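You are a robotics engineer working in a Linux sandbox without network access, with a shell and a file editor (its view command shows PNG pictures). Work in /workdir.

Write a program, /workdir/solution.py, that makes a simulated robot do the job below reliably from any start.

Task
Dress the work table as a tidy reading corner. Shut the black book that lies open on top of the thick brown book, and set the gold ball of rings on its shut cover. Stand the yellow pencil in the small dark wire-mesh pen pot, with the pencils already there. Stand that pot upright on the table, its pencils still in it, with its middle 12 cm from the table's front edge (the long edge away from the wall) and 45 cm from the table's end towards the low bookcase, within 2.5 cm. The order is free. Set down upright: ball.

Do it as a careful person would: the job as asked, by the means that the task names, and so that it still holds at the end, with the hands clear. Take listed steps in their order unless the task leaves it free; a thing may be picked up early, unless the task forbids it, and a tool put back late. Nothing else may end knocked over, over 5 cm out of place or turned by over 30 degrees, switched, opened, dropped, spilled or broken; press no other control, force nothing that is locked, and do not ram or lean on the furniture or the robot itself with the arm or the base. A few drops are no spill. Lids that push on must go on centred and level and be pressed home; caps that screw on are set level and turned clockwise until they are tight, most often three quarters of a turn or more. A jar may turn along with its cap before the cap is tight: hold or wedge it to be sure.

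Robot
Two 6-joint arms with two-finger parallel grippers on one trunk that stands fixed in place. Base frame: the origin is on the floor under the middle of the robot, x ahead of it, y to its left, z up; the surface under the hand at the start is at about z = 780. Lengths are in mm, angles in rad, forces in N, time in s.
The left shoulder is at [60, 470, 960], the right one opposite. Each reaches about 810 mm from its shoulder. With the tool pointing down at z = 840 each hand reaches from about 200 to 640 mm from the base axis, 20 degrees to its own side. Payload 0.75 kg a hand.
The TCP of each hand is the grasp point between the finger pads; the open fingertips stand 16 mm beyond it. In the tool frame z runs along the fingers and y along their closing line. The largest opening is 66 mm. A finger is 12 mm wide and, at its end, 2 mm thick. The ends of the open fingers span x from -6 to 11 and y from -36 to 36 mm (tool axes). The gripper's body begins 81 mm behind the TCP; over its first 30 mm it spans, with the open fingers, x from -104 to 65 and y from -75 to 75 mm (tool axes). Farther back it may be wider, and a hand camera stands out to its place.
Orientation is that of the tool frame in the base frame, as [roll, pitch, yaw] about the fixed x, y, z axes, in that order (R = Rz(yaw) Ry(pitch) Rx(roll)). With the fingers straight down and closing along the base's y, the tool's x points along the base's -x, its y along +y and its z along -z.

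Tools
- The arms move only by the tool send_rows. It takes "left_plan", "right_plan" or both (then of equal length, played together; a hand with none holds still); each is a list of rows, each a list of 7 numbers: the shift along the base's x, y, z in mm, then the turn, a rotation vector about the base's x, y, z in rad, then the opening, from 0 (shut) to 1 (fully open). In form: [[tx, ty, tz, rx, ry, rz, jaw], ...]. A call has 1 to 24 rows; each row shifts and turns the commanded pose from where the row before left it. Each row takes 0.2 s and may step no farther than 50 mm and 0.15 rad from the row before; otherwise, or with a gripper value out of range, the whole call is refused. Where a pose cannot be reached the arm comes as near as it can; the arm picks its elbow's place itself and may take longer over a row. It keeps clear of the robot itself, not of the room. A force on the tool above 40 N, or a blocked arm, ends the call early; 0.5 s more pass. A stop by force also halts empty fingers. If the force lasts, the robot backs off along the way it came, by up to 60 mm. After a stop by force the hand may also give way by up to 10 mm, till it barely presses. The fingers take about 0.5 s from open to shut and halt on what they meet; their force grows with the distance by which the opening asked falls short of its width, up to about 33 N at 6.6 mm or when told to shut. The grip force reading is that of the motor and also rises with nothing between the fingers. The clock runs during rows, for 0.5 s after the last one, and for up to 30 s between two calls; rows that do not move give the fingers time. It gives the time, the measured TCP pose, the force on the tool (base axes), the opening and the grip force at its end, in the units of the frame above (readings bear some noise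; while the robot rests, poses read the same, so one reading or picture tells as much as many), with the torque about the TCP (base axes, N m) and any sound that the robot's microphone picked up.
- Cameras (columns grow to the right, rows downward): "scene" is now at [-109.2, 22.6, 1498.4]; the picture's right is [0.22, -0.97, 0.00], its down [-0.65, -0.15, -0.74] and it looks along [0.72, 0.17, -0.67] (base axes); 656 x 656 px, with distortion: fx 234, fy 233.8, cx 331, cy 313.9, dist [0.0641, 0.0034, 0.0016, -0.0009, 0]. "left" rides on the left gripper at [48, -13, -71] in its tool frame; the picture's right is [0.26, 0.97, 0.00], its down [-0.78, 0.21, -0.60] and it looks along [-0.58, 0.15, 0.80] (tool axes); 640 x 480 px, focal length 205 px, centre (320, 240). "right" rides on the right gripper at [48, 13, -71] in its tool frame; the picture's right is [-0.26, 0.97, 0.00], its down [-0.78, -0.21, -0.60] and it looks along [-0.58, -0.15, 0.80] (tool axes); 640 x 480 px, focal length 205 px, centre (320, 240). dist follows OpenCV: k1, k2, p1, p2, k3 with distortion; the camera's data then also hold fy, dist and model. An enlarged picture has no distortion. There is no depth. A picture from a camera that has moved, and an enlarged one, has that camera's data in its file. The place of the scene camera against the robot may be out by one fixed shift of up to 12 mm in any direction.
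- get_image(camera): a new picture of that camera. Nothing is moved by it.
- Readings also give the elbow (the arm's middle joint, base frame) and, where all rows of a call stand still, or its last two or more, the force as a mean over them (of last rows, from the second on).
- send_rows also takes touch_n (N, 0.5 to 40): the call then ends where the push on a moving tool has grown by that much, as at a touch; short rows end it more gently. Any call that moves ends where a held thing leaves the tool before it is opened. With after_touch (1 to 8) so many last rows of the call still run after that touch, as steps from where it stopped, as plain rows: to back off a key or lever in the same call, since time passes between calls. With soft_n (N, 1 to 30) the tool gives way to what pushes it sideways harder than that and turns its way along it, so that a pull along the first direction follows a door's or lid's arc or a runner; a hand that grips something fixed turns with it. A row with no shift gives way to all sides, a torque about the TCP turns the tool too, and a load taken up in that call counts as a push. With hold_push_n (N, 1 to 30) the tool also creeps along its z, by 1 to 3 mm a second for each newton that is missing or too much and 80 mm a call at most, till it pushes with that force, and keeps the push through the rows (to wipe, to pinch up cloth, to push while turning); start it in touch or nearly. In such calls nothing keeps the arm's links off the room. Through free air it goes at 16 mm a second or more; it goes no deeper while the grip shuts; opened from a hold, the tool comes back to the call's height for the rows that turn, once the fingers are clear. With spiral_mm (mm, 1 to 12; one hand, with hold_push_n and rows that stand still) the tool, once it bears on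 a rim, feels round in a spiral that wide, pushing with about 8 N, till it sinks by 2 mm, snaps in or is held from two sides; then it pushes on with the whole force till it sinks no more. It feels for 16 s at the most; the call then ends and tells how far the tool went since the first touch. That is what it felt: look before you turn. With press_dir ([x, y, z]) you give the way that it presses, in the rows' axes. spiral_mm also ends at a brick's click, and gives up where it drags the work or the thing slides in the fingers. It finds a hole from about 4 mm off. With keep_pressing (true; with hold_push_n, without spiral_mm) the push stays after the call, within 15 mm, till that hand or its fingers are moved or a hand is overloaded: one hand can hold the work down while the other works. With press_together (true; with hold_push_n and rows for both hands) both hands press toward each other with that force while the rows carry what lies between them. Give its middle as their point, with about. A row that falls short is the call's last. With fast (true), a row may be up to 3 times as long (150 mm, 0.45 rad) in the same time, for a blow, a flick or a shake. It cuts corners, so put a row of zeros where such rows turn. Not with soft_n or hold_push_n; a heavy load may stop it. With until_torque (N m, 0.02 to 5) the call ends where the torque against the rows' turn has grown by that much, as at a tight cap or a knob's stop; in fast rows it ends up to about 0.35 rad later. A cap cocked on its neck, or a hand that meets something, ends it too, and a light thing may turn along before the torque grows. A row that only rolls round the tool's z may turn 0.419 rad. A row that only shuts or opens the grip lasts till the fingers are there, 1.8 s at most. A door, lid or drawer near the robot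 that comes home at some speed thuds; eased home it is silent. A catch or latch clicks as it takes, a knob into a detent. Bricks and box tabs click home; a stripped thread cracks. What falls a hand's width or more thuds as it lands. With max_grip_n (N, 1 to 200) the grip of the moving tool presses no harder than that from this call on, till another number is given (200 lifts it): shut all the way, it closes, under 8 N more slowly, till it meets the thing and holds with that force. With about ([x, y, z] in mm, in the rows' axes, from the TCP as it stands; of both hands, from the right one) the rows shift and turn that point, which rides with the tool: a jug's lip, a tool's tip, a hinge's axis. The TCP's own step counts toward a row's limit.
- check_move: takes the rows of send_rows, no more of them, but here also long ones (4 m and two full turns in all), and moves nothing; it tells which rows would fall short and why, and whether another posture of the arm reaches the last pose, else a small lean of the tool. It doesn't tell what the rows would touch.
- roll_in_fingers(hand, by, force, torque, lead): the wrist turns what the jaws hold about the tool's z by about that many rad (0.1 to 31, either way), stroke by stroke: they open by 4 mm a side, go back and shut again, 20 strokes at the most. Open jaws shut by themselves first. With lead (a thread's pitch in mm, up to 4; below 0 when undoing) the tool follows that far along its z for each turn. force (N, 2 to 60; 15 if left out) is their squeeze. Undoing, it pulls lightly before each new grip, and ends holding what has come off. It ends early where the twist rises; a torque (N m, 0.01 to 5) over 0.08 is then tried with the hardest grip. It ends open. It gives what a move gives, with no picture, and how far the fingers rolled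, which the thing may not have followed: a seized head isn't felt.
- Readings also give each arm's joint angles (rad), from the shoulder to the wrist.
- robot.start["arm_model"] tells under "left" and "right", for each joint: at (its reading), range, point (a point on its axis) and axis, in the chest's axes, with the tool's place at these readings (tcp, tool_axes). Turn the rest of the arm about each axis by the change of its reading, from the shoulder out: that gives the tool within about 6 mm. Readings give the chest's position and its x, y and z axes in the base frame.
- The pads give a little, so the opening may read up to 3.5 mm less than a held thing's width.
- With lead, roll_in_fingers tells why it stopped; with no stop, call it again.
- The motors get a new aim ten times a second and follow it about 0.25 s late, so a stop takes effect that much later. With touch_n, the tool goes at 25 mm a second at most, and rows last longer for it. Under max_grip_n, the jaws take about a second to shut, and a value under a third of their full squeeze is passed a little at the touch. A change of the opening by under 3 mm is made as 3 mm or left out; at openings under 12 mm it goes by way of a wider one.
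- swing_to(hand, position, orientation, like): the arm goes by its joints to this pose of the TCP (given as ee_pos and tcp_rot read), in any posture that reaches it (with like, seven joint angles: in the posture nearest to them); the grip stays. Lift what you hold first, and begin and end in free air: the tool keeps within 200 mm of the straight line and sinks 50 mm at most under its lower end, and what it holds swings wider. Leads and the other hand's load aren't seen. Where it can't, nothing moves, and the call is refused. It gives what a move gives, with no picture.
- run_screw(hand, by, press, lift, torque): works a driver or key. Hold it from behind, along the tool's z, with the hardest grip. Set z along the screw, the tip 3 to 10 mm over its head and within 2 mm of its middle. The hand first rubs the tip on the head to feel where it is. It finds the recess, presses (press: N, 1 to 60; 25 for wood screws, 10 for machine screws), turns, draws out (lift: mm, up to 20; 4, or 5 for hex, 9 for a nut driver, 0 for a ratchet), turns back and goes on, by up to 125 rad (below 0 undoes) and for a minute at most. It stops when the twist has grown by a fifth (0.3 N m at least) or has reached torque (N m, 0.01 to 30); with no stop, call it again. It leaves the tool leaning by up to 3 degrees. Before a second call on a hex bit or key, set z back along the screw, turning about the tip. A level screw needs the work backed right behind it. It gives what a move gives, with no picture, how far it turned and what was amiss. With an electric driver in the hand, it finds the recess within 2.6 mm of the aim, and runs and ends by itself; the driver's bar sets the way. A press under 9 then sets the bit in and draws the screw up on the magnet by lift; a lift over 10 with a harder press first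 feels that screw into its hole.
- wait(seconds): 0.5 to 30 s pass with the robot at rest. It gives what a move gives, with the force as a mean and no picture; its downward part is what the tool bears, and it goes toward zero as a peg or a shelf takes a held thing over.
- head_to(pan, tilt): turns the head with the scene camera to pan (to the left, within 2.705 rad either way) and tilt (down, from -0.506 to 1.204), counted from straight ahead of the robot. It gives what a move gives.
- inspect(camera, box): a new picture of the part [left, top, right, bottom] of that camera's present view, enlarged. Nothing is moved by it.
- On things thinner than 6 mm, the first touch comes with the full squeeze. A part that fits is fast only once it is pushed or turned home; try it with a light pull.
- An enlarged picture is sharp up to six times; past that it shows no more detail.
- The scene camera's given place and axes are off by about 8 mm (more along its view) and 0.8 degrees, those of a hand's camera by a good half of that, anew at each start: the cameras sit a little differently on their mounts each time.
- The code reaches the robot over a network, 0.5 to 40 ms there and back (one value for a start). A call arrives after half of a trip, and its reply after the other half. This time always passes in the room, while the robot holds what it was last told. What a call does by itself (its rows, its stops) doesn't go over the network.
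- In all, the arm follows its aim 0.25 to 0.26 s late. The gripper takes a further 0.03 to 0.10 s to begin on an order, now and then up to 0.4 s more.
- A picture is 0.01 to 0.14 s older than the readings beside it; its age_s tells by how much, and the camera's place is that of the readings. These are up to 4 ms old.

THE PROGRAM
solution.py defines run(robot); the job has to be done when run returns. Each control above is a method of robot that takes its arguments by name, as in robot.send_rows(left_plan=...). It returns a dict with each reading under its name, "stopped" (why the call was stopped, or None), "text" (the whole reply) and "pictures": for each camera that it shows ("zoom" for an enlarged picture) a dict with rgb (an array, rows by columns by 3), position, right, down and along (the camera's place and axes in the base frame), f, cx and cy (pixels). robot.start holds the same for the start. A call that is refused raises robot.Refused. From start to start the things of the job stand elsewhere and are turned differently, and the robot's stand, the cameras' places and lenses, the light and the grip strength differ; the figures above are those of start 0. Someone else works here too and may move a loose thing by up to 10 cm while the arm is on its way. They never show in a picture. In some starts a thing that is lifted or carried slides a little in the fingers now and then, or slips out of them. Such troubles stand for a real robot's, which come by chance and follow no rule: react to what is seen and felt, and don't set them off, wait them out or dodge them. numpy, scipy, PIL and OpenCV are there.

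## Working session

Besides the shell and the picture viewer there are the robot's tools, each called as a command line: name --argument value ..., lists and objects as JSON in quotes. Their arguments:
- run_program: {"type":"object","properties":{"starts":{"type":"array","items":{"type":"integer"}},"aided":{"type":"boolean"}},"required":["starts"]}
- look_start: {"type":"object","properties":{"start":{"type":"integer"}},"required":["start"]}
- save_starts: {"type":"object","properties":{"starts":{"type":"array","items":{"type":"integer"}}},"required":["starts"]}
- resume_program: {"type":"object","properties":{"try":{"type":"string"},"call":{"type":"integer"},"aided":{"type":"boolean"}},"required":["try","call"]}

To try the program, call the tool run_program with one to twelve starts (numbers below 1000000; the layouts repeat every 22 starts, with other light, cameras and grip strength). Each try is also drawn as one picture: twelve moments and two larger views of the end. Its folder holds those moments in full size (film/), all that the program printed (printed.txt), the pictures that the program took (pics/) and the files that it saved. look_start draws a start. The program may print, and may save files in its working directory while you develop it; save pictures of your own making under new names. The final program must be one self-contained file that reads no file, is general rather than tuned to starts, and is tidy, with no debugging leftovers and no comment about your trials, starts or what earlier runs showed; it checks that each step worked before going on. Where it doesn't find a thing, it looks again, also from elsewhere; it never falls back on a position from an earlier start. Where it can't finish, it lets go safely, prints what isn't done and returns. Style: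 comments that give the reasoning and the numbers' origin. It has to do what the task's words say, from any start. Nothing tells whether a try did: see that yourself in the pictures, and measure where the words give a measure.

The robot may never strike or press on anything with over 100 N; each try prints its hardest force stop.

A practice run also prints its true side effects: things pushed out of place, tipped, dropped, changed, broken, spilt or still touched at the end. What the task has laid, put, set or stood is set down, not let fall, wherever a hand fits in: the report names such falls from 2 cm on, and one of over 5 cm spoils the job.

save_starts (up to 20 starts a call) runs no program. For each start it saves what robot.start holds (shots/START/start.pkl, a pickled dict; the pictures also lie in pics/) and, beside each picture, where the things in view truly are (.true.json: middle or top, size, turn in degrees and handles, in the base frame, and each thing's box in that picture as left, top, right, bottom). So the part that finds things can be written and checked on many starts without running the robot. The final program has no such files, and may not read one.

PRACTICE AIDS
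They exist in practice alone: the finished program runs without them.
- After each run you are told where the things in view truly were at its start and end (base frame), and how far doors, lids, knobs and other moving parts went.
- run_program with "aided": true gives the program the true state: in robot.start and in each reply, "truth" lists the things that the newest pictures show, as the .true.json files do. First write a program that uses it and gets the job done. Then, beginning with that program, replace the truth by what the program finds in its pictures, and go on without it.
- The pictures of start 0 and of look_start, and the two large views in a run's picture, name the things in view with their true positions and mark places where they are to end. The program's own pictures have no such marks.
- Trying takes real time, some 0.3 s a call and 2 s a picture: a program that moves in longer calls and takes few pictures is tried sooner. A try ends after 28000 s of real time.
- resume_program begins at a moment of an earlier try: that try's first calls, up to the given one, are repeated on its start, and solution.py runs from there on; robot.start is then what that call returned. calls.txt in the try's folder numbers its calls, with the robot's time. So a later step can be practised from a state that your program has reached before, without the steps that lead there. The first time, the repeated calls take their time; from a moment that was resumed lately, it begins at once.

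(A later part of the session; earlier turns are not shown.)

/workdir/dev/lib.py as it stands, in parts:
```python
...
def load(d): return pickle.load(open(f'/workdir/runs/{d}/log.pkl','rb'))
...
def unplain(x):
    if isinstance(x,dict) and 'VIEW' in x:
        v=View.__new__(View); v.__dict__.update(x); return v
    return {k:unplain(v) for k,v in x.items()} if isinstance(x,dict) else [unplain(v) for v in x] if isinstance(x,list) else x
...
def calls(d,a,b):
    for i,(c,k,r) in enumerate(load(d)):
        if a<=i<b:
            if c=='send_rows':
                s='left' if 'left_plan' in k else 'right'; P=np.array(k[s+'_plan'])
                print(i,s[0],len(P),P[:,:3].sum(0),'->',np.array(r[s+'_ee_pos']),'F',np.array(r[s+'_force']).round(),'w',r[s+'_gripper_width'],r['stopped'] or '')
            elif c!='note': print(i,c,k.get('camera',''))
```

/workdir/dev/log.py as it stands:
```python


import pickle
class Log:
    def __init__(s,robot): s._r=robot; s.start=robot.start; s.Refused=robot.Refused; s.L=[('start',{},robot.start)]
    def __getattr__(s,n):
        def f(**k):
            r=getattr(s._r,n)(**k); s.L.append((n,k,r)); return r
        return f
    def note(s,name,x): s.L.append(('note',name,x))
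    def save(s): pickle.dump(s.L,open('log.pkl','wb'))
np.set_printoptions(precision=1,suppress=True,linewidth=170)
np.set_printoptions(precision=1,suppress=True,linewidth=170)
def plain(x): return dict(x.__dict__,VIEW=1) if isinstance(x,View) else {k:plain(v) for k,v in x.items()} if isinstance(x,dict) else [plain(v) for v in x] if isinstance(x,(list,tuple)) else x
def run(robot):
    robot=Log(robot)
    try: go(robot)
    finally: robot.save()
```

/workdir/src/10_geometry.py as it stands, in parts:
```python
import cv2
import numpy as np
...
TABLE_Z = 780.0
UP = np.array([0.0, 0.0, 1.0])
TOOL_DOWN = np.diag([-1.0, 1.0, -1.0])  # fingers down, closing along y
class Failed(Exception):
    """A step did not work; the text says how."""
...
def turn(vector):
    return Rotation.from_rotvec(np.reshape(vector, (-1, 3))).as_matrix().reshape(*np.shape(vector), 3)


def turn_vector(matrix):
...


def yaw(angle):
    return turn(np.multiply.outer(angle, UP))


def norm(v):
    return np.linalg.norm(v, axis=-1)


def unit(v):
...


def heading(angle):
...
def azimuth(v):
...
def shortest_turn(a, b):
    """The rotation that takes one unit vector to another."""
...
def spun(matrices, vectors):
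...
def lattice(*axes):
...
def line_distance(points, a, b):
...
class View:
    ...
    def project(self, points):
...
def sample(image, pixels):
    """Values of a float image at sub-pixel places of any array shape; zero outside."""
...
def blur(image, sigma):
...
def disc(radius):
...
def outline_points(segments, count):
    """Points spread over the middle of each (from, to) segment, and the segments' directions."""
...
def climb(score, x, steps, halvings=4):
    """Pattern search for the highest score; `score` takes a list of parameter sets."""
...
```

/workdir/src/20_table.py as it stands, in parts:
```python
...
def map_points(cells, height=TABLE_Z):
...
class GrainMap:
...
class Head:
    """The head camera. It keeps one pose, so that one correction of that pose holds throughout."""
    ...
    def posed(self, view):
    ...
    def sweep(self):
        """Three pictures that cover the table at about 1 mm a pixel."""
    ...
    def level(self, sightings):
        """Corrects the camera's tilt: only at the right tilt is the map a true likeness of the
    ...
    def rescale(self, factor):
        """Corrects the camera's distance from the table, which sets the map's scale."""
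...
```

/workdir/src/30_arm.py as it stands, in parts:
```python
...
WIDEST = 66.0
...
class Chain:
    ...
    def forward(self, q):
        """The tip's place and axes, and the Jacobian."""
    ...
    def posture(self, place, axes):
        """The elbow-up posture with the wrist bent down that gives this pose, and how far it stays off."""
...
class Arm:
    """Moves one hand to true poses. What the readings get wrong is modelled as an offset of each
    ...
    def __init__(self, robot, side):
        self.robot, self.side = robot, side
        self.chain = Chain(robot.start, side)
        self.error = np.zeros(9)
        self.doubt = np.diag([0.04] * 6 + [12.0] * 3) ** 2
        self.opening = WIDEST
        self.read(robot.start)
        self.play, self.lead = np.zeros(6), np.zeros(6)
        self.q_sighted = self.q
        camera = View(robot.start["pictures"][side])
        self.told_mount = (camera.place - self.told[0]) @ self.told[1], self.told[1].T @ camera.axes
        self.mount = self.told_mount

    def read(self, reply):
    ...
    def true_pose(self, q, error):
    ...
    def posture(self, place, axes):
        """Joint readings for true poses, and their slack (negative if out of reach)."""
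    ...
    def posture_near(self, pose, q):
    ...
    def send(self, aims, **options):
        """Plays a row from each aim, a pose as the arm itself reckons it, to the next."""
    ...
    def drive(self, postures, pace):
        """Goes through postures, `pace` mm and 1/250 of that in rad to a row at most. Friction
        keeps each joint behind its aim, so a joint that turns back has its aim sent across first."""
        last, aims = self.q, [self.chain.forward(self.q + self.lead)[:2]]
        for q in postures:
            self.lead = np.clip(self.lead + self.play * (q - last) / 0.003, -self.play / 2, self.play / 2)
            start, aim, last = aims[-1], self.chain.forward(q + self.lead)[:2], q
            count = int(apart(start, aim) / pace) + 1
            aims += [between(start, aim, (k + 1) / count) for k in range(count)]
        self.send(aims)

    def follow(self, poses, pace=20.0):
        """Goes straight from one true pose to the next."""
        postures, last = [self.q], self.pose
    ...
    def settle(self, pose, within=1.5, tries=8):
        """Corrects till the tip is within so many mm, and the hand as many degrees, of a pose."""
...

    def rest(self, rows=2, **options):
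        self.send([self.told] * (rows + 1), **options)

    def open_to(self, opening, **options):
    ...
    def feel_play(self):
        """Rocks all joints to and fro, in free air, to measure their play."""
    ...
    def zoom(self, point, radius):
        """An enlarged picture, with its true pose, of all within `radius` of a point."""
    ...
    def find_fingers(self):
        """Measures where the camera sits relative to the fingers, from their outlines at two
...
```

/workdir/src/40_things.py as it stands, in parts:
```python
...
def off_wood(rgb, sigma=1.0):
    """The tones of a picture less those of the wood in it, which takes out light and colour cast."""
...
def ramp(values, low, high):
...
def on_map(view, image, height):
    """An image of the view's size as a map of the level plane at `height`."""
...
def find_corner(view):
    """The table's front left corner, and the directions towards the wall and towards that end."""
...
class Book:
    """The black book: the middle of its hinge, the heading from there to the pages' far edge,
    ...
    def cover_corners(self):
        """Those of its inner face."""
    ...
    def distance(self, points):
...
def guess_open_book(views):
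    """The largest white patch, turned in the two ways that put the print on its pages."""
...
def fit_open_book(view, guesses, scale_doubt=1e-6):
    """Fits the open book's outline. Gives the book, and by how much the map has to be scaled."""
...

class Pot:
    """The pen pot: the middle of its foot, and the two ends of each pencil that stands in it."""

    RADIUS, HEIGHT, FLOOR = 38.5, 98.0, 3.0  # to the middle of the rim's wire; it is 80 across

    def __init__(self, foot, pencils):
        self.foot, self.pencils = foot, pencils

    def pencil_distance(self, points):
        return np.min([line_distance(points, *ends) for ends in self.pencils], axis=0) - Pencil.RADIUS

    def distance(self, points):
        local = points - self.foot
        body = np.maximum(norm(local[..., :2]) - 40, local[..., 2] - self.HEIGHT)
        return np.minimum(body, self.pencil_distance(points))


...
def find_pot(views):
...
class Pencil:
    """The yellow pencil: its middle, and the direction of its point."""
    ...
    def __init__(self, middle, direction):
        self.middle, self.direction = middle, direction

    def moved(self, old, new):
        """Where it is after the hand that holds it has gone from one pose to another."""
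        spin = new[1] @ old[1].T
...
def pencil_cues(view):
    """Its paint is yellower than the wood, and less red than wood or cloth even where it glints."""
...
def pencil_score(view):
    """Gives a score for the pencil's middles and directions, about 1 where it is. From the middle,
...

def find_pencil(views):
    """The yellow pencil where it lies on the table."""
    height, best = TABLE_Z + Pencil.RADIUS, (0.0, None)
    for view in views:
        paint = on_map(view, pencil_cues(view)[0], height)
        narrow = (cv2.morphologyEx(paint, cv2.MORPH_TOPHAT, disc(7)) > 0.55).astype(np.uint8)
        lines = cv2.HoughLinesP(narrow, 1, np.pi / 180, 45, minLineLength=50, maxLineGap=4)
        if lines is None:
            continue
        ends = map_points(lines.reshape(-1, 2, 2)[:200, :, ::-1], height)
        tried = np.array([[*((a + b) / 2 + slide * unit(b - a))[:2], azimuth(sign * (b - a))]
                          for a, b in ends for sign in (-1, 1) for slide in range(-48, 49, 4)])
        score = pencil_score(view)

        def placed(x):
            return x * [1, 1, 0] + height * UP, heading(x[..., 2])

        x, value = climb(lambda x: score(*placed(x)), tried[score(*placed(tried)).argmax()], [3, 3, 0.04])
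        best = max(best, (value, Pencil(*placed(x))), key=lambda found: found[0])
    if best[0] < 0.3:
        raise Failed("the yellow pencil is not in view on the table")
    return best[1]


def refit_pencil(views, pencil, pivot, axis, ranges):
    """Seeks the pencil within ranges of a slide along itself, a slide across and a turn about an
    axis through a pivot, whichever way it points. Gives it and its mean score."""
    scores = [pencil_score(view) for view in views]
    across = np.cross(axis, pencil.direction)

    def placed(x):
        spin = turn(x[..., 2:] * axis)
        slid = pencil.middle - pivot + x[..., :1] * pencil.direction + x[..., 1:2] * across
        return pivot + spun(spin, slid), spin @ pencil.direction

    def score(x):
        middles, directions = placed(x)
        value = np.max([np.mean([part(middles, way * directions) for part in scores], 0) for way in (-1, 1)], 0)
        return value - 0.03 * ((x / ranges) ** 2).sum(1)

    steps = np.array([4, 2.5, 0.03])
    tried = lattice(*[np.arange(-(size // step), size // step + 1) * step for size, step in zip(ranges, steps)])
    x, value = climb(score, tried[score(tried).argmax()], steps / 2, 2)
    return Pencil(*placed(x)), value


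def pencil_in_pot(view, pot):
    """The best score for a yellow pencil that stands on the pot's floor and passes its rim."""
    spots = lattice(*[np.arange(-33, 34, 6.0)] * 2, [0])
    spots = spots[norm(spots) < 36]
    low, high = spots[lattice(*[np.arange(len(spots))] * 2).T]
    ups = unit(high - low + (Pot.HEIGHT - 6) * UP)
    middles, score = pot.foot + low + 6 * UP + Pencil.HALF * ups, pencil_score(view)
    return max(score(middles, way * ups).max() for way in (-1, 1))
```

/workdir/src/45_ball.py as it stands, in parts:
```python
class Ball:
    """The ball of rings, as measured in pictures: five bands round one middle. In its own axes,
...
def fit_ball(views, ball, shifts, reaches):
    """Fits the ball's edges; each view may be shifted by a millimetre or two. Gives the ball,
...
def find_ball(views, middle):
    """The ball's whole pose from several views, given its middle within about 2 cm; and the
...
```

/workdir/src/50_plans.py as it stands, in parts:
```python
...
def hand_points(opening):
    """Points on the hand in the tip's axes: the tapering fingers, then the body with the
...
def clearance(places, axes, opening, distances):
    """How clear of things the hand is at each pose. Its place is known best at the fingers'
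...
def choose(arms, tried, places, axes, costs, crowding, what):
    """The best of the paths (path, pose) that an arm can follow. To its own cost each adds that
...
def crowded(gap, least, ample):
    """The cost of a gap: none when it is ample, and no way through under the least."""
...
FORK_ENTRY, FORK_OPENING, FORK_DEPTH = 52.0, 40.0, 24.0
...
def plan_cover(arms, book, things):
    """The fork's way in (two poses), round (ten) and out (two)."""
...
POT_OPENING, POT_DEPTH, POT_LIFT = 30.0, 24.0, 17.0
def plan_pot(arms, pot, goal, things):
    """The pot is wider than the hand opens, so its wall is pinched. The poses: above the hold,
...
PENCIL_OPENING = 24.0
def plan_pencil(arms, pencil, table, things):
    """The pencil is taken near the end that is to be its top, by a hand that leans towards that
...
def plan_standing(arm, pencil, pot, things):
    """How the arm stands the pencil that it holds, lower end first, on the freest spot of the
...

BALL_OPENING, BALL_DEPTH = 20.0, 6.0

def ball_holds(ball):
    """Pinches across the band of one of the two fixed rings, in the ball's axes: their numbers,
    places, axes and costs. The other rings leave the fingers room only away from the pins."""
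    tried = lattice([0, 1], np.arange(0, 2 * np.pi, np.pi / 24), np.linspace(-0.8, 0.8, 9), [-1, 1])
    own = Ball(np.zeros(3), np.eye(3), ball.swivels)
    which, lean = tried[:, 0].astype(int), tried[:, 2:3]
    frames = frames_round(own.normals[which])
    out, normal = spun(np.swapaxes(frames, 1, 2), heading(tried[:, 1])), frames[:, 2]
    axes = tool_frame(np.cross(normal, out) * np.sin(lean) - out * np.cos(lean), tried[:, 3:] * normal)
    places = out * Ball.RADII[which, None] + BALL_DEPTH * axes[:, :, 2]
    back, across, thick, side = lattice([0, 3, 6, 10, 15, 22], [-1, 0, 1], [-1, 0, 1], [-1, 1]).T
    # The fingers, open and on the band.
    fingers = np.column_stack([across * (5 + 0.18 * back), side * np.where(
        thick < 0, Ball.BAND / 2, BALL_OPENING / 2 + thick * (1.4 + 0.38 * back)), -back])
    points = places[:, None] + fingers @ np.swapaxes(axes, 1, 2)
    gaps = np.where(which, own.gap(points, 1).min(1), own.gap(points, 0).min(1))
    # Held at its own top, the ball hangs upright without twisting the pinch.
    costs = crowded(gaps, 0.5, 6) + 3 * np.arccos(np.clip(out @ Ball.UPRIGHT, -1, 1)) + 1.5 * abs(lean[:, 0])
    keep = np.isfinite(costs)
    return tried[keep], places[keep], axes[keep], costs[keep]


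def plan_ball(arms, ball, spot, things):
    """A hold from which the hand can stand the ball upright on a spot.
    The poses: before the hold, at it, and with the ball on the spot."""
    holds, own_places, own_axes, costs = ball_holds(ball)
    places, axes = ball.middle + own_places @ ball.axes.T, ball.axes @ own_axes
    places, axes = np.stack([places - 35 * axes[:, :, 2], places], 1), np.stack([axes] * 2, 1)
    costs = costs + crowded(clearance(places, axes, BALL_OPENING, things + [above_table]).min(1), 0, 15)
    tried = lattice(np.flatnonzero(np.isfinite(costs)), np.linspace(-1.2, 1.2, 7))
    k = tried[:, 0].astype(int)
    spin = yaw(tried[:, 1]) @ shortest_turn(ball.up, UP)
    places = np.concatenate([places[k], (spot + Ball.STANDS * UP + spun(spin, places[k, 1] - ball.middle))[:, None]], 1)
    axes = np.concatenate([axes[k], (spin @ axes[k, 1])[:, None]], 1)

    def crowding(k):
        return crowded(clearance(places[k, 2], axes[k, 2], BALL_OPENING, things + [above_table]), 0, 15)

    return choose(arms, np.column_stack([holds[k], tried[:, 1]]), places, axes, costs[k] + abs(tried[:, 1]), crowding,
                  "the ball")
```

View /workdir/pics/a.png

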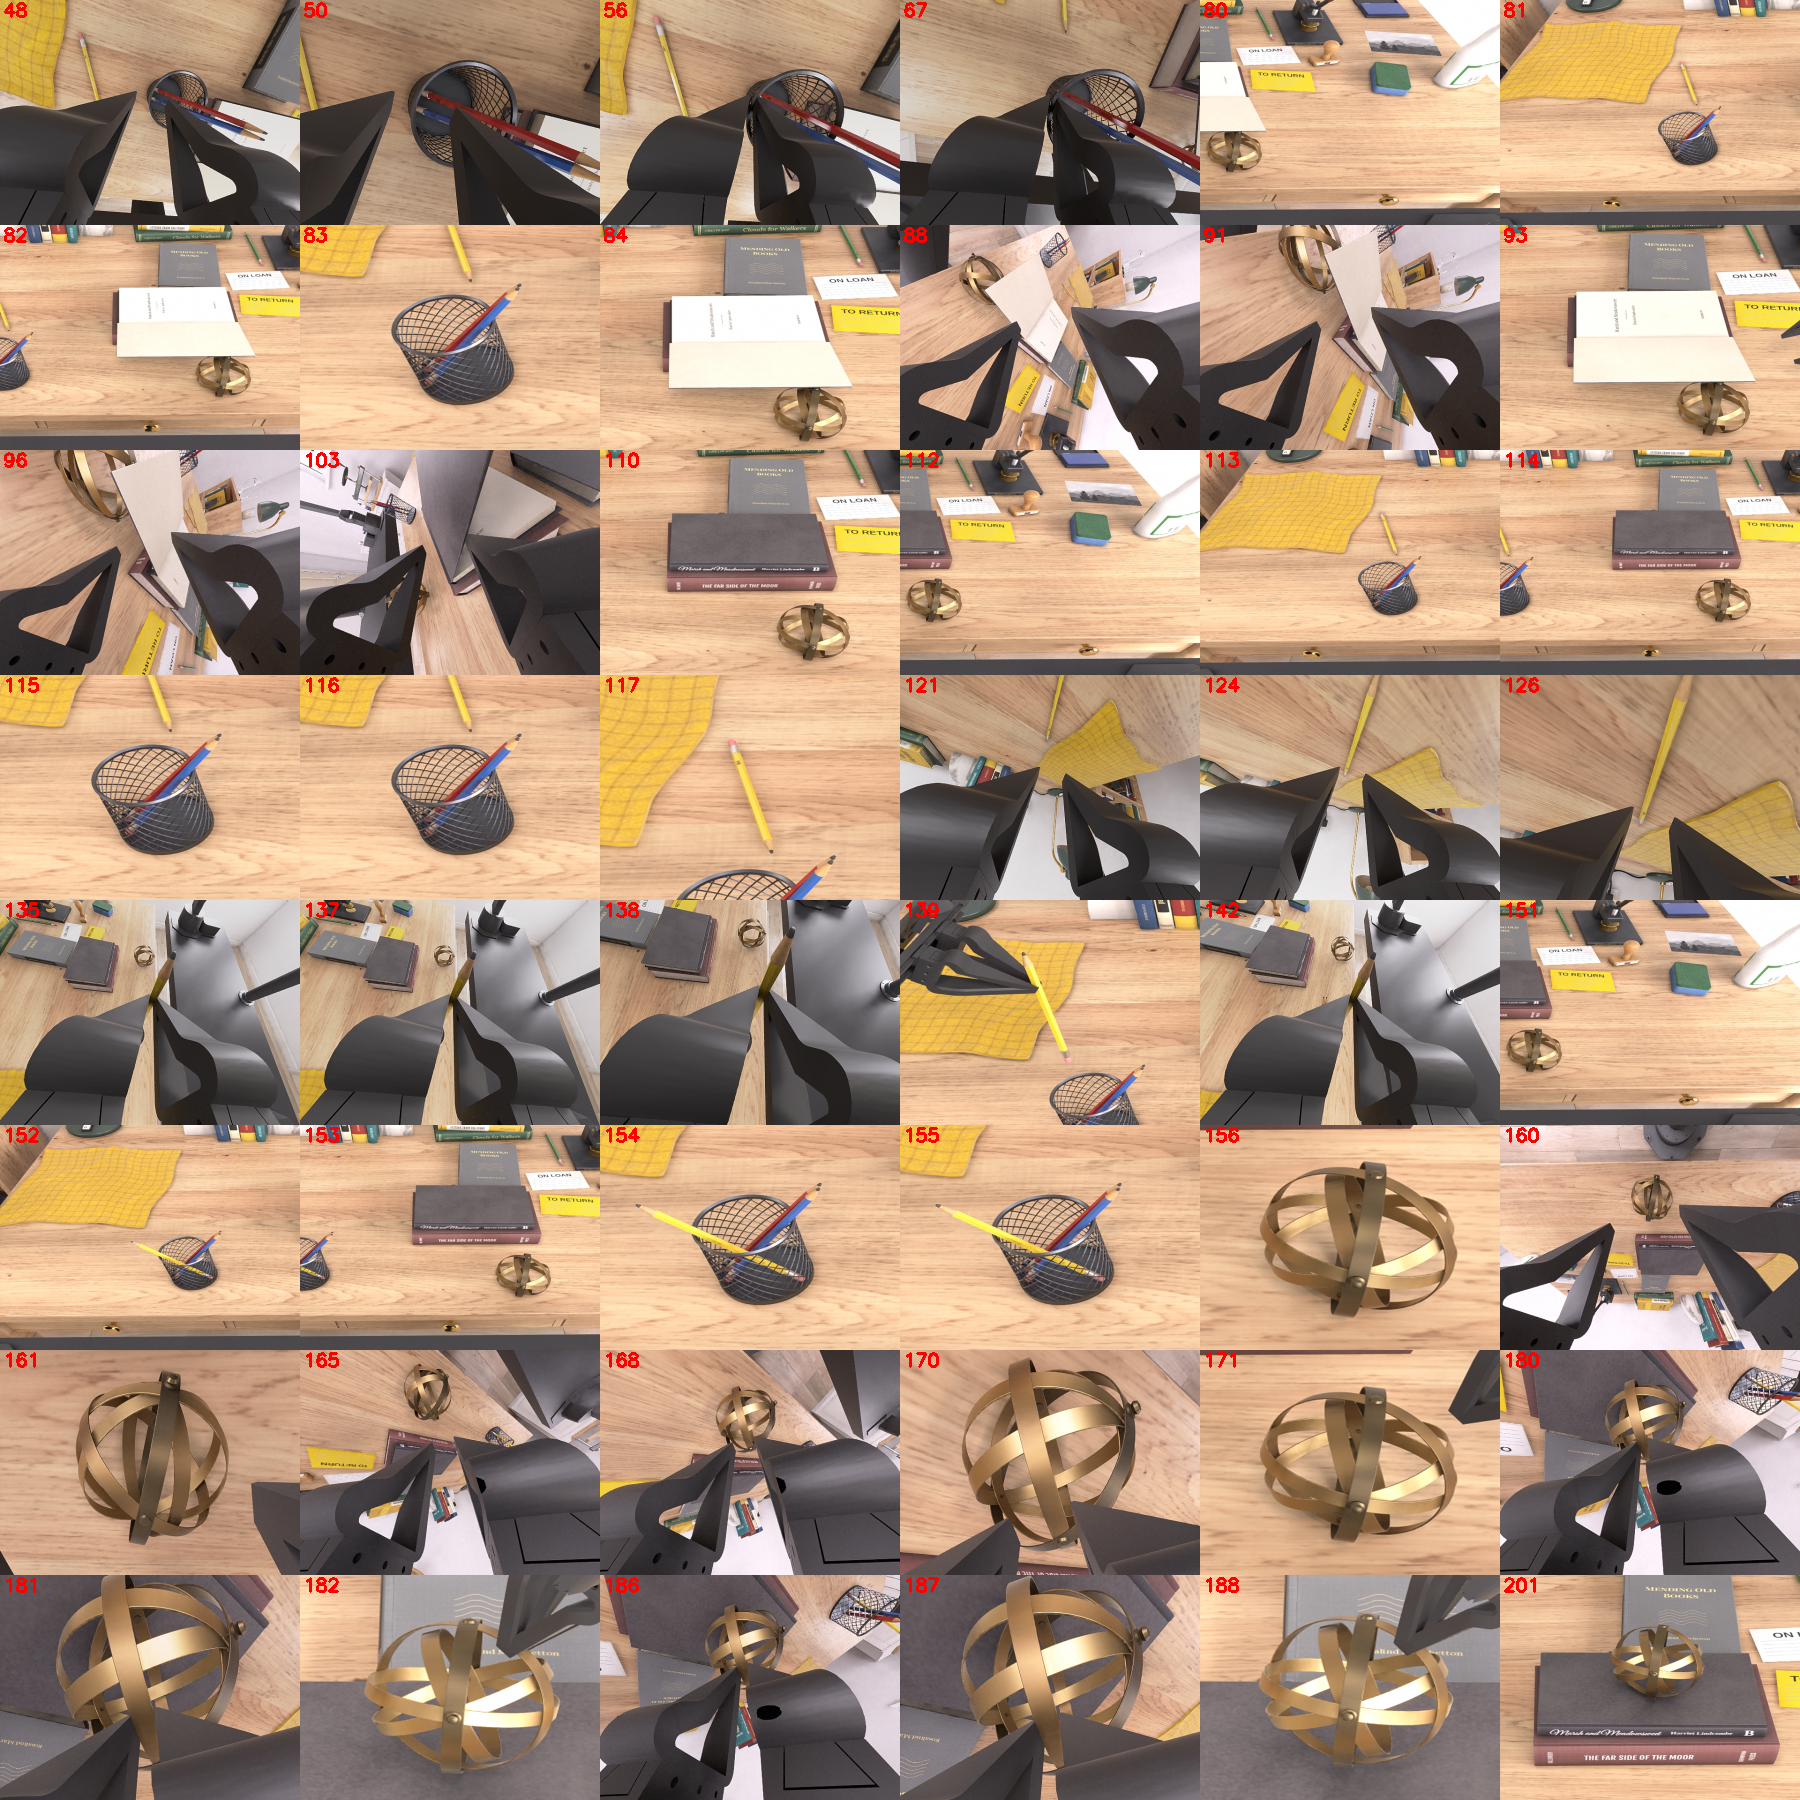

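```bash
cd /workdir && cat > dev/q.py <<'E'
exec(open('/workdir/dev/lib.py').read())
np.set_printoptions(precision=2)
L=load('012_start0'); x,v=unplain([r for c,k,r in L if c=='note'][0]); b=Book([*x[:3],0])
t=off_wood(v.rgb,2)
for n,p in dict(cover=b.middle,brownside=b.middle+[0,117,-19],brownspine=b.hinge+[-22,80,-35],browntop=b.hinge+[-16,0,-19],grey=b.middle+[150,-40,-45],spine=b.hinge+[-9,-60,-10]).items(): print(n,sample(t,v.project(p[None]))[0])
calls('012_start0',126,134); calls('012_start0',172,200)
E
python dev/q.py
```

```text
cover [-0.12 -0.24 -0.61]
brownside [ 0.01 -0.19 -0.89]
brownspine [ 0.17 -0.19 -0.56]
browntop [ 0.12 -0.21 -0.71]
grey [-0.17 -0.21 -0.27]
spine [-0.13 -0.26 -0.47]
126 inspect left
127 l 7 [ -1.52   3.41 -52.05] -> [531.5 250.  804.3] F [ 4. -4.  6.] w 24.5 
128 l 4 [ 1.34  0.43 -9.93] -> [531.9 251.6 795.2] F [-5.  1.  8.] w 24.5 
129 l 3 [0. 0. 0.] -> [532.8 253.1 794.9] F [-8.  4.  9.] w 6.1 
130 l 11 [ 2.49 -8.04 74.75] -> [531.3 248.2 843.7] F [-3.  4. -9.] w 5.8 
131 l 9 [ -1.96  -3.48 145.84] -> [534.5 240.7 988.2] F [-2.  1. -9.] w 5.8 
132 l 24 [-165.35  -15.68   46.12] -> [ 374.3  223.3 1050.6] F [15. -7.  2.] w 5.4 
133 l 8 [-29.7   -7.51  55.9 ] -> [ 344.4  215.5 1108.6] F [14. -5.  3.] w 5.4 
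172 r 4 [  4.23  11.11 -20.15] -> [ 319.6 -196.3  893.4] F [-10.  -9.   2.] w 20.4 
173 r 1 [-6.27 -6.7  -6.3 ] -> [ 319.1 -198.2  892.3] F [2. 3. 4.] w 20.4 
174 r 7 [ 7.45  9.51 -4.16] -> [ 320.8 -193.1  883.2] F [-11.  -9.   2.] w 20.4 
175 r 3 [0. 0. 0.] -> [ 321.2 -193.1  883.3] F [-8. -6.  1.] w 8.8 
176 r 12 [-3.98 -1.11 81.42] -> [ 318.1 -193.9  951.2] F [ -1.  -0. -12.] w 8.8 
177 r 24 [193.23  55.44  -4.12] -> [ 509.9 -137.1  954. ] F [-20. -11.  -5.] w 8.8 
178 r 2 [16.57  4.78  0.35] -> [ 526.6 -132.1  953.3] F [-22. -10.  -6.] w 8.8 
179 r 2 [0. 0. 0.] -> [ 527.1 -131.9  953.3] F [-22. -10.  -4.] w 8.8 
180 get_image right
181 inspect right
182 inspect scene
183 r 7 [0.14 1.42 8.18] -> [ 530.1 -129.9  943.6] F [24. 12.  1.] w 8.8 
184 r 1 [-0.37 -0.17  9.77] -> [ 530.  -129.8  952.7] F [17.  9. -3.] w 8.8 
185 r 2 [0. 0. 0.] -> [ 529.9 -129.9  952.9] F [17.  9. -3.] w 8.8 
186 get_image right
187 inspect right
188 inspect scene
189 r 4 [ -0.06  -0.96 -11.73] -> [ 529.4 -130.5  948.5] F [15.  7.  0.] w 8.8 
190 r 1 [ 0.99 -0.81 -5.18] -> [ 530.  -130.1  948.2] F [12.  6.  2.] w 8.8 
191 r 5 [-0.22  0.03 -8.26] -> [ 529.8 -131.6  945.2] F [-2.  0. -0.] w 8.8 
192 r 1 [3.73 3.31 4.11] -> [ 531.4 -130.6  949.4] F [-18.  -9.  -4.] w 8.8 
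193 r 2 [ -3.9   -0.74 -12.12] -> [ 530.6 -130.7  944.6] F [-6. -3.  2.] w 8.8 
194 r 1 [ 0.52 -0.01 -2.02] -> [ 530.8 -130.8  943.4] F [-20.  -9.  -1.] w 8.8 
195 r 3 [0. 0. 0.] -> [ 530.5 -130.7  941.6] F [-10.  -4.   0.] w 13.9 
196 r 3 [0. 0. 0.] -> [ 530.4 -130.6  941.4] F [-9. -5.  1.] w 20.1 
197 r 10 [-0.96 -7.52 22.89] -> [ 529.6 -134.5  942.3] F [16.  8. -4.] w 20.1 
198 r 5 [ -6.08 -18.6   37.49] -> [ 525.5 -152.2  981.4] F [23. 10.  2.] w 20.1 
199 r 2 [-0.19 -0.9  24.42] -> [ 524.2 -154.1 1001.3] F [-2.  0. -9.] w 20.1 
```

```bash
cd /workdir && python - <<'E'
p='/workdir/src/40_things.py'; s=open(p).read()
s=s.replace('''class Pot:
''','''def find_shut_book(view, book):
    """The shut book, within 11 cm and half a rad of where it was: a dark grey oblong, where the
    book under it is redder and the one behind it lighter and narrower."""
    red, yellow, light = np.moveaxis(off_wood(view.rgb), -1, 0)
    black = blur(ramp(-red, 0.0, 0.07) * ramp(-yellow, 0.08, 0.16) * (0.5 + 0.5 * ramp(-light, 0.3, 0.5)), 3)
    corners = np.array([[-8, -110.5, 0], [136, -110.5, 0], [136, 110.5, 0], [-8, 110.5, 0]])
    rim, directions = outline_points(np.stack([corners, np.roll(corners, -1, 0)], 1), 12)
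    outward = np.cross(directions, UP)

    def score(x):
        spin = np.swapaxes(yaw(x[:, 2]), 1, 2)
        points, out = rim @ spin + (x * [1, 1, 0] + Book.TOP * UP)[:, None], outward @ spin
        # A side that faces the camera belongs to the outline down to the brown book, 19 lower.
        facing = ((view.place - points) * out).sum(-1, keepdims=True) > 0
        inner, outer = [sum(sample(black, view.project(start + step * out)) for step in steps)
                        for start, steps in ((points, (-4, -12)), (points - 19 * facing * UP, (4, 12)))]
        return (inner - outer).mean(1) / 2

    tried = book.x[:3] + lattice(np.arange(-112, 113, 8), np.arange(-112, 113, 8), np.arange(-0.5, 0.51, 0.1))
    x, contrast = climb(score, tried[score(tried).argmax()], [4, 4, 0.05], 2)
    if contrast < 0.35:
        raise Failed("the black book is not in view, open or shut")
    return Book([*x, 0.0])


class Pot:
''',1)
i=s.index('def find_pencil(views):'); j=s.index('def refit_pencil')
s=s[:i]+'''def lying_pencil(view, pot):
    """The best score for a pencil that lies on the table clear of the pot, and that pencil."""
    height, score = TABLE_Z + Pencil.RADIUS, pencil_score(view)
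    paint = on_map(view, pencil_cues(view)[0], height)
    narrow = (cv2.morphologyEx(paint, cv2.MORPH_TOPHAT, disc(7)) > 0.55).astype(np.uint8)
    lines = cv2.HoughLinesP(narrow, 1, np.pi / 180, 45, minLineLength=50, maxLineGap=4)
    if lines is None:
        return 0.0, None

    def placed(x):
        return x * [1, 1, 0] + height * UP, heading(x[..., 2])

    def possible(x):
        middles, directions = placed(x)
        along = np.clip(((pot.foot - middles) * directions).sum(1, keepdims=True), -Pencil.HALF, Pencil.HALF)
        return score(middles, directions) * (norm(middles + along * directions - pot.foot) > Pot.RADIUS - 6)

    ends = map_points(lines.reshape(-1, 2, 2)[:200, :, ::-1], height)
    tried = np.array([[*((a + b) / 2 + slide * unit(b - a))[:2], azimuth(sign * (b - a))]
                      for a, b in ends for sign in (-1, 1) for slide in range(-48, 49, 4)])
    x, value = climb(possible, tried[possible(tried).argmax()], [3, 3, 0.04])
    return value, Pencil(*placed(x))


def standing_pencil(view, pot):
    """The best score for a pencil that stands on the pot's floor and passes its rim, and that pencil."""
    spots = lattice(*[np.arange(-33, 34, 6.0)] * 2, [0])
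    spots = spots[norm(spots) < 36]
    low, high = spots[lattice(*[np.arange(len(spots))] * 2).T]
    ups = unit(high - low + (Pot.HEIGHT - 6) * UP)
    middles, directions = np.tile(pot.foot + low + 6 * UP + Pencil.HALF * ups, (2, 1)), np.concatenate([ups, -ups])
    values = pencil_score(view)(middles, directions)
    return values.max(), Pencil(middles[values.argmax()], directions[values.argmax()])


def find_pencil(views, pot):
    value, pencil = max((find(view, pot) for view in views for find in (lying_pencil, standing_pencil)),
                        key=lambda found: found[0])
    if value < 0.3:
        raise Failed("the yellow pencil is not in view")
    return pencil


'''+s[j:s.index('\n\ndef pencil_in_pot')]
s=s.replace('''        self.middle, self.direction = middle, direction
''','''        self.middle, self.direction = middle, direction
        self.ends = middle + np.outer([-self.HALF, self.HALF], direction)
        self.stands = abs(direction[2]) > 0.5
''')
open(p,'w').write(s)

p='/workdir/src/30_arm.py'; s=open(p).read()
s=s.replace('''        self.q_sighted = self.q
        camera''','''        self.q_sighted = self.q
        self.trail = []  # the postures that it has passed since it last took hold of a thing
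        camera''')
s=s.replace('''        self.send(aims)

    def follow''','''        self.send(aims)
        self.trail += list(postures)

    def follow''')
s=s.replace('''    def rest(self''','''    def touch_down(self, pose):
        """Goes down to a pose at which it expects to meet something, and on till it stalls."""
        owed = np.zeros(6)
        for _ in range(5):
            before = self.pose[0][2]
            target = np.append(pose[0][:2], min(pose[0][2] - 1, before - 2.5)), pose[1]
            self.follow([target], 3.0)
            owed += self.posture_near(target, self.q) - self.q
            # Higher up, a stall is more likely a joint's friction.
            if before - self.pose[0][2] < 1 and before < pose[0][2] + 2.5:
                break
        # The joints are springs. With each aim back in the middle of its play, friction holds
        # the hand still when the fingers open or shut.
        self.send([self.chain.forward(q)[:2] for q in (self.q + self.lead + owed, self.q)])
        self.lead = np.zeros(6)

    def grip(self):
        """Shuts the fingers. All that they take is over 4 mm thick, and reads up to 2 less."""
        self.open_to(0.0)
        self.trail = [self.q]
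        if not self.holds:
            raise Failed("the fingers shut on nothing")

    @property
    def holds(self):
        return self.opening == 0 and self.width > 2

    def rest(self''')
open(p,'w').write(s)

p='/workdir/src/50_plans.py'; s=open(p).read()
i=s.index('def plan_ball')
s=s[:i]+'''def plan_ball(arms, ball, spot, things):
    """A hold from which the hand can stand the ball upright on a spot. The poses: before the hold,
    at it, lifted as high as the spot asks, turning (three), over the spot and on it."""
    holds, own_places, own_axes, costs = ball_holds(ball)
    offsets, axes = own_places @ ball.axes.T, ball.axes @ own_axes
    for back in (0, 35):
        gaps = clearance(ball.middle + offsets - back * axes[:, :, 2], axes, BALL_OPENING, things + [above_table])
        costs = costs + crowded(gaps, 0, 15) / 2
    tried = lattice(np.flatnonzero(np.isfinite(costs)), np.linspace(-1.6, 1.6, 9))
    if not len(tried):
        raise Failed("the ball lies so that no ring can be pinched")
    k = tried[:, 0].astype(int)
    standing = spot + Ball.STANDS * UP
    lifted = np.append(ball.middle[:2], max(standing[2], ball.middle[2]) + BALL_LIFT)
    middles = np.array([ball.middle] * 2 + [lifted] * 4 + [standing + BALL_LIFT * UP, standing])
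    whole = turn_vector(yaw(tried[:, 1]) @ shortest_turn(ball.up, UP))
    spins = turn(whole[:, None] * np.array([0, 0, 0, 1 / 3, 2 / 3, 1, 1, 1])[:, None])
    places, axes = middles + spun(spins, offsets[k, None]), spins @ axes[k, None]
    places[:, 0] -= 35 * axes[:, 0, :, 2]

    def crowding(k):
        return crowded(clearance(places[k, 3:], axes[k, 3:], BALL_OPENING, things + [above_table]).min(1), 0, 15)

    return choose(arms, np.column_stack([holds[k], tried[:, 1]]), places, axes, costs[k] + norm(whole), crowding,
                  "the ball")
'''
s=s.replace("BALL_OPENING, BALL_DEPTH = 20.0, 6.0","BALL_OPENING, BALL_DEPTH, BALL_LIFT = 20.0, 6.0, 15.0")
s=s.replace("np.isfinite(costs)\n    return tried[keep]","np.isfinite(costs)\n    return tried[keep]")
open(p,'w').write(s)
E
cat > src/60_job.py <<'E'


# ---------------------------------------------------------------- the job

ABOVE_ALL = 975.0  # 25 over the highest thing in the way, a pencil in the pot
FROM_FRONT, FROM_END = 120.0, 450.0  # where the pot is to stand


def raised(pose, height):
    return pose[0] + height * UP, pose[1]


def backed(pose, distance):
    return pose[0] - distance * pose[1][:, 2], pose[1]


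class Job:
    def __init__(self, robot):
        self.arms = [Arm(robot, side) for side in ("left", "right")]
        self.head = Head(robot)
        self.away = set(self.arms)  # the arms that aren't parked
        self.book = self.pot = self.pencil = self.ball = self.ball_middle = None

    # ---- getting about

    def swing(self, arm, pose, pace=30.0):
        self.away.add(arm)
        arm.swing(pose, pace)

    def park(self, arm):
        """Out of the head's view of the things, and tilted to see the table's front edge."""
        if arm in self.away:
            arm.follow([self.overhead(arm, arm.pose)])
            arm.swing((np.array([290.0, np.sign(arm.chain.shoulder[1]) * 500, 1100]), turn([0, 0.3, 0]) @ TOOL_DOWN))
            self.away.remove(arm)

    def look_out(self, arm):
        """Brings a hand high over its half of the things."""
        self.swing(arm, (np.array([400.0, np.sign(arm.chain.shoulder[1]) * 250 - 50, 1060]), TOOL_DOWN))

    def overhead(self, arm, pose):
        """A pose lifted till the whole hand is above all things, and drawn in as far as the reach asks."""
        place, axes = pose
        lowest = place[2] + (hand_points(WIDEST) @ axes.T)[:, 2].min()
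        inward = unit((arm.chain.shoulder - place) * [1, 1, 0])
        places = place + max(ABOVE_ALL - lowest, 0) * UP + np.outer(np.arange(0, 200, 10), inward)
        slack = arm.posture(places, np.tile(axes, (len(places), 1, 1)))[1]
        return places[np.argmax(slack > 0.05)], axes

    def sight(self, arm):
        """Where too little wood is in view, a sighting from a posture near by still holds."""
        try:
            arm.sight(self.table)
        except Failed:
            if abs(arm.q - arm.q_sighted).max() > 0.6:
                raise

    def go_to(self, arm, pose):
        """Comes down on a pose from above. A large move spoils the arm's calibration, so it
        sights the table before it goes down, and again when it is there."""
        self.swing(arm, self.overhead(arm, pose))
        self.sight(arm)
        arm.follow([pose])
        self.sight(arm)

    def recover(self, arm):
        """After a failure: takes back what the hand holds the way it came, lets go and parks."""
        if arm not in self.away:
            return
        if arm.holds:
            first, *rest = arm.trail
            start = arm.true_pose(first, arm.error)
            arm.drive([q for q in rest[::-1] if arm.true_pose(q, arm.error)[0][2] > start[0][2] + 6] or [arm.q], 12.0)
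            arm.touch_down(start)
        arm.open_to(max(arm.opening, BALL_OPENING))
        if arm.pose[0][2] < ABOVE_ALL and arm.posture(*backed(arm.pose, 40))[1] > 0:
            arm.follow([backed(arm.pose, 40)], 8)
        self.park(arm)

    # ---- looking

    def calibrate(self):
        """Makes the cameras, the fingers and the map agree, and finds where the pot belongs."""
        for arm in self.arms:
            self.park(arm)
        self.sweep = self.head.sweep()
        self.table = GrainMap(self.sweep)
        sightings = []
        for arm in self.arms:
            self.look_out(arm)
            arm.find_fingers()
            arm.feel_play()
            sightings.append(arm.sight(self.table))
            self.park(arm)
            sightings.append(arm.sight(self.table))
        self.head.level(sightings)
        guesses = self.seek(lambda views: guess_open_book([self.head.posed(view) for view in views]))
        # The book is the largest thing of known size, and so gives the map its scale.
        self.head.rescale(fit_open_book(self.head.zoom(guesses[0].hinge, 210), guesses, 0.03)[1])
        self.table = GrainMap([self.head.posed(view) for view in self.sweep])
        corner, to_wall, to_end = find_corner(self.arms[0].sight(self.table)[0])
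        self.goal = corner + FROM_FRONT * to_wall - FROM_END * to_end

    def seek(self, find):
        """Gives find(views) for the head's pictures, or else for what a hand sees from above."""
        try:
            return find(self.sweep)
        except Failed as failure:
            for arm in self.arms:
                self.look_out(arm)
                arm.open_to(WIDEST)
                view = arm.sight(self.table)[0]
                self.park(arm)
                with suppress(Failed):
                    return find([view])
            raise failure

    def survey(self):
        """Finds all things afresh; those that aren't to be found are None."""
        for arm in self.arms:
            self.park(arm)
        self.sweep = self.head.sweep()
        self.table = GrainMap(self.sweep)
        was, self.book = self.book, None
        self.pot = self.pencil = self.ball = self.ball_middle = None
        with suppress(Failed):
            self.book = self.find_book(was)
        with suppress(Failed):
            self.ball_middle = self.seek(self.spot_ball)
        with suppress(Failed):
            self.pot = self.seek(find_pot)
            with suppress(Failed):
                self.pot = find_pot([self.head.zoom(self.pot.foot + 70 * UP, 120)])
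            self.pencil = self.seek(lambda views: find_pencil(views, self.pot))
            self.pencil = find_pencil([self.head.zoom(self.pencil.middle, 125)], self.pot)
        if self.pencil and self.pencil.stands:
            self.pot.pencils = np.concatenate([self.pot.pencils, [self.pencil.ends]])

    def find_book(self, was):
        try:
            guesses = guess_open_book(self.sweep)
        except Failed:
            if was is None:
                raise
            return find_shut_book(self.head.zoom(was.middle, 250), was)
        return fit_open_book(self.head.zoom(guesses[0].hinge, 210), guesses)[0]

    def spot_ball(self, views):
        """Roughly where the ball is, on the shut book or else on the table."""
        if self.book and self.book.angle == 0:
            middle = spot_ball(views, Book.TOP + Ball.STANDS)
            if self.book.distance(middle - (Ball.STANDS + 1) * UP) < 2:
                return middle
        return spot_ball(views, TABLE_Z + Ball.STANDS)

    def look_at_ball(self):
        """The ball's whole pose, from the head and the nearer hand; views are added till it is sure."""
        middle = self.ball_middle
        arm = min(self.arms, key=lambda arm: norm(arm.chain.shoulder - middle))
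        views, bearing = [self.head.zoom(middle, 70)], azimuth(middle - arm.chain.shoulder)
        arm.open_to(WIDEST)
        for swerve in (-0.6, 0.6, 0.0):
            pose = middle + 147 * UP - 20 * heading(bearing + swerve), yaw(bearing + swerve) @ TOOL_DOWN
            self.swing(arm, self.overhead(arm, pose))
            self.sight(arm)
            views.append(arm.zoom(middle, 68))
            ball, share = find_ball(views, middle)
            if share > 0.68:
                return ball
        raise Failed("the ball's rings can't be made out")

    def refit_ball(self, arm, ball):
        """The ball as the hand sees it from near by; the head's view adds the depth."""
        views = [arm.zoom(ball.middle, 62), self.head.zoom(ball.middle, 70)]
        found, shifts, share = fit_ball(views, ball, np.zeros((2, 3)), (4, 2.5, 1.5, 1.0))
        if share < 0.55:
            raise Failed("the ball is not where it should be")
        return Ball(found.middle + shifts[0], found.axes, found.swivels)

    def distances(self, *but):
        """The distance functions of the things that a hand has to keep clear of."""
        found = [thing.distance for thing in (self.book, self.pot) if thing and thing not in but]
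        if self.ball_middle is not None and self.ball not in but:
            found.append(lambda points: norm(points - self.ball_middle) - 50)
        return found

    # ---- the steps, each with the test that it is done

    def pot_placed(self):
        # Half of the 25 allowed; the rest is for the errors of the map and the table's corner.
        return self.pot is not None and norm(self.pot.foot - self.goal) < 12

    def move_pot(self):
        if self.pot is None:
            raise Failed("the pen pot is not to be found")
        if self.pencil and not self.pencil.stands and line_distance(self.goal, *self.pencil.ends) < 50:
            raise Failed("the yellow pencil lies where the pot belongs")
        plan = plan_pot(self.arms, self.pot, self.goal, self.distances(self.pot))
        arm, (above, hold, lifted, over, down, off) = plan.arm, plan.poses
        arm.open_to(POT_OPENING)
        self.go_to(arm, above)
        shift = find_pot([arm.zoom(self.pot.foot + 50 * UP, 110)]).foot - self.pot.foot
        if norm(shift) > 8:
            raise Failed("the pot is no longer where it was")
        hold, lifted = (hold[0] + shift, hold[1]), (lifted[0] + shift, lifted[1])
        arm.follow([raised(hold, 32)], 10)
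        arm.settle(raised(hold, 32), 3.0, 4)
        arm.follow([hold], 8)
        arm.settle(hold, 2.5, 3)
        arm.grip()
        arm.follow([lifted], 6)
        arm.settle(lifted, 4.0, 3)
        arm.follow([over], 12)
        self.sight(arm)
        arm.follow([raised(down, 8)], 5)
        arm.settle(raised(down, 8), 3.0, 3)
        arm.touch_down(down)
        arm.open_to(POT_OPENING)
        arm.follow([off], 8)

    def book_shut(self):
        return self.book is not None and self.book.angle == 0

    def shut_book(self):
        if self.book is None:
            raise Failed("the black book is not to be found")
        plan = plan_cover(self.arms, self.book, self.distances(self.book))
        arm, poses = plan.arm, plan.poses
        arm.open_to(FORK_ENTRY)
        self.go_to(arm, poses[0])
        now = fit_open_book(self.head.zoom(self.book.hinge, 210), [self.book])[0]
        if norm(now.cover_corners() - self.book.cover_corners()).max() > 8:
            raise Failed("the cover is no longer where it was")
        arm.follow(poses[1:2], 10)
        arm.settle(poses[1], 2.0, 5)
        arm.follow(poses[2:3], 8)
        arm.open_to(FORK_OPENING)
        arm.follow(poses[3:10], 14)
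        self.sight(arm)
        arm.follow(poses[10:12], 8)
        arm.settle(poses[11], 2.5, 2)
        arm.follow(poses[12:13], 5)
        arm.follow(poses[13:], 10)

    def pencil_stood(self):
        return self.pencil is not None and self.pencil.stands

    def stand_pencil(self):
        if self.pencil is None:
            raise Failed("the yellow pencil or the pot is not to be found")
        arm = min(self.arms, key=lambda arm: norm(arm.chain.shoulder - self.pot.foot))
        plan = plan_pencil([arm], self.pencil, self.table, self.distances())
        above, hold = plan.poses
        arm.open_to(PENCIL_OPENING)
        self.go_to(arm, above)
        pencil, score = refit_pencil([arm.zoom(self.pencil.middle, 110)], self.pencil, hold[0], UP, [4, 10, 0.1])
        if score < 0.2:
            raise Failed("the pencil is no longer where it was")
        across = np.cross(UP, pencil.direction)
        hold = hold[0] + across * ((pencil.middle - hold[0]) @ across), hold[1]
        arm.follow([raised(hold, 12)], 10)
        arm.settle(raised(hold, 12), 2.0, 5)
        arm.touch_down(hold)
        arm.grip()
        pencil, held = Pencil(pencil.middle, plan.x[0] * pencil.direction), arm.pose
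        over = plan_standing(arm, pencil, self.pot, self.distances(self.pot)).poses[0]
        arm.follow([above, self.overhead(arm, above)], 12)
        arm.swing(raised(over, 45), 20)
        self.sight(arm)
        # The fingers hide its lower end from the hand's camera, so the head looks.
        pencil, held = pencil.moved(held, arm.pose), arm.pose
        pencil, score = refit_pencil([self.head.zoom(pencil.middle, 130)], pencil, held[0], held[1][:, 1], [30, 8, 0.5])
        if score < 0.15 or not arm.holds:
            raise Failed("the pencil is not in the fingers")
        over, inside, back = plan_standing(arm, pencil, self.pot, self.distances(self.pot)).poses
        arm.follow([over], 10)
        self.sight(arm)
        arm.settle(over, 1.5, 5)
        arm.follow([inside], 6)
        arm.open_to(PENCIL_OPENING)
        arm.follow([back], 8)

    def ball_set(self):
        """Upright, and on the cover with 2 cm to spare."""
        if not self.book_shut() or self.ball_middle is None or self.ball_middle[2] < Book.TOP:
            return False
        with suppress(Failed):
            self.ball = self.ball or self.look_at_ball()
            off = abs((self.ball.middle - self.book.middle) @ np.transpose([self.book.out, self.book.side]))
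            return self.ball.tilt < np.radians(6) and off[0] < 45 and off[1] < 85
        return False

    def set_ball(self):
        if not self.book_shut():
            raise Failed("the book isn't shut")
        if self.ball_middle is None:
            raise Failed("the ball is not to be found")
        ball = self.ball = self.ball or self.look_at_ball()
        plan = plan_ball(self.arms, ball, self.book.middle, self.distances(ball))
        arm, (before, hold, *way, over, down) = plan.arm, plan.poses
        for other in set(self.arms) - {arm}:
            self.park(other)
        arm.open_to(BALL_OPENING)
        self.go_to(arm, before)
        found = self.refit_ball(arm, ball)
        spin = found.axes @ ball.axes.T
        hold, ball = (found.middle + spin @ (hold[0] - ball.middle), spin @ hold[1]), found
        arm.follow([backed(hold, 14)], 8)
        arm.settle(backed(hold, 14), 1.2)
        arm.follow([hold], 3)
        arm.settle(hold, 1.5, 3)
        arm.grip()
        held = arm.pose
        arm.follow(way, 10)
        self.sight(arm)
        arm.follow([raised(over, 5)], 10)
        # The ball tips over from a tilt of 5 degrees, so how it hangs is measured twice.
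        for height in (14, 6):
            self.sight(arm)
            ball, held = self.refit_ball(arm, ball.moved(held, arm.pose)), arm.pose
            spin = shortest_turn(ball.up, UP)
            down = self.book.middle + Ball.STANDS * UP + spin @ (held[0] - ball.middle), spin @ held[1]
            arm.follow([raised(down, height)], 4)
            arm.settle(raised(down, height), 1.5, 5)
        arm.touch_down(down)
        # Barely open, the fingers steady it while it rocks.
        arm.open_to(14.0)
        arm.open_to(BALL_OPENING)
        arm.follow([backed(arm.pose, 45)], 5)

    def work(self):
        """Does what a fresh look shows to be undone, till nothing is; gives what is left."""
        steps = {"stand the pot in its place": (self.pot_placed, self.move_pot),
                 "shut the black book": (self.book_shut, self.shut_book),
                 "stand the yellow pencil in the pot": (self.pencil_stood, self.stand_pencil),
                 "set the ball on the book": (self.ball_set, self.set_ball)}
        tries = dict.fromkeys(steps, 0)
        self.calibrate()
        while True:
            self.survey()
            undone = [name for name, (done, _) in steps.items() if not done()]
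            # Each step gets two tries in a row and six in all: another may clear the way for it.
            name = min(undone, key=lambda name: tries[name] // 2, default=None)
            if name is None or tries[name] == 6:
                return undone
            tries[name] += 1
            try:
                steps[name][1]()
            except Failed as failure:
                print(f"Trying to {name}: {failure}.")
                for arm in self.arms:
                    self.recover(arm)


def run(robot):
    job = Job(robot)
    undone = job.work()
    for arm in job.arms:
        job.park(arm)
    print("Not done: " + "; ".join(undone) + "." if undone else "The reading corner is dressed.")
E
sed -i 's/^import cv2$/from contextlib import suppress\n\nimport cv2/' src/10_geometry.py
python - <<'E'
p='/workdir/dev/log.py'; s=open(p).read()
s=s.replace('def run(robot):','_run=globals().get("run")\ndef run(robot):')
open(p,'w').write(s)
E
cat > dev/full.py <<'E'
np.set_printoptions(precision=1)
_F=open('dev.txt','w'); _R=[None]
def _say(*a): print(len(_R[0].L),*a,file=_F,flush=True)
def _spy(owner,name,fmt):
    f=getattr(owner,name) if owner else globals()[name]
    def w(*a,**k):
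        try: r=f(*a,**k)
        except Failed as e: _say(name,'FAILED',e); raise
        t=fmt(r,*a)
        if t is not None: _say(name,t)
        return r
    setattr(owner,name,w) if owner else globals().__setitem__(name,w)
for _n in ('plan_pot','plan_cover','plan_pencil','plan_standing','plan_ball'): _spy(None,_n,lambda p,*a:f'{p.arm.side} {[round(float(v),2) for v in p.x]} {p.cost:.1f}')
_spy(None,'find_ball',lambda r,v,m:f'{len(v)} {r[0].middle} tilt {np.degrees(r[0].tilt):.1f} share {r[1]:.2f}')
_spy(None,'refit_pencil',lambda r,v,p,*a:f'{r[0].ends[1]-p.ends[1]} {r[1]:.2f}')
_spy(None,'find_pot',lambda r,v:f'{r.foot[:2]}' if len(v)==1 else None)
_spy(None,'standing_pencil',lambda r,*a:f'{r[0]:.2f}' if r[0]>.25 else None)
_spy(None,'lying_pencil',lambda r,*a:f'{r[0]:.2f} {r[1].middle[:2]}' if r[0]>.25 else None)
_spy(None,'fit_ball',lambda r,v,b,s,re:f'{r[0].middle-b.middle} {np.degrees(turn_vector(r[0].axes@b.axes.T))} {r[2]:.2f}' if re[0]>=4 else None)
_spy(Job,'survey',lambda r,j:f'goal {j.goal[:2]} book {j.book and j.book.x[:2]} {j.book and np.degrees(j.book.x[2:])} ball {j.ball_middle}')
_spy(Arm,'touch_down',lambda r,a,p:f'{a.pose[0]-p[0]} {np.degrees(norm(turn_vector(a.pose[1]@p[1].T))):.1f}')
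_spy(Arm,'grip',lambda r,a:f'{a.width}')
_spy(Arm,'sight',lambda r,*a:None)
_spy(Arm,'send',lambda r,*a:None)
_spy(Arm,'settle',lambda r,a,p,*x:None if r else f'short {(a.pose[0]-p[0])@p[1]}')
def go(robot):
    _R[0]=robot; _run(robot)
E
./mk full
```

```text
ok 1945 lines
```

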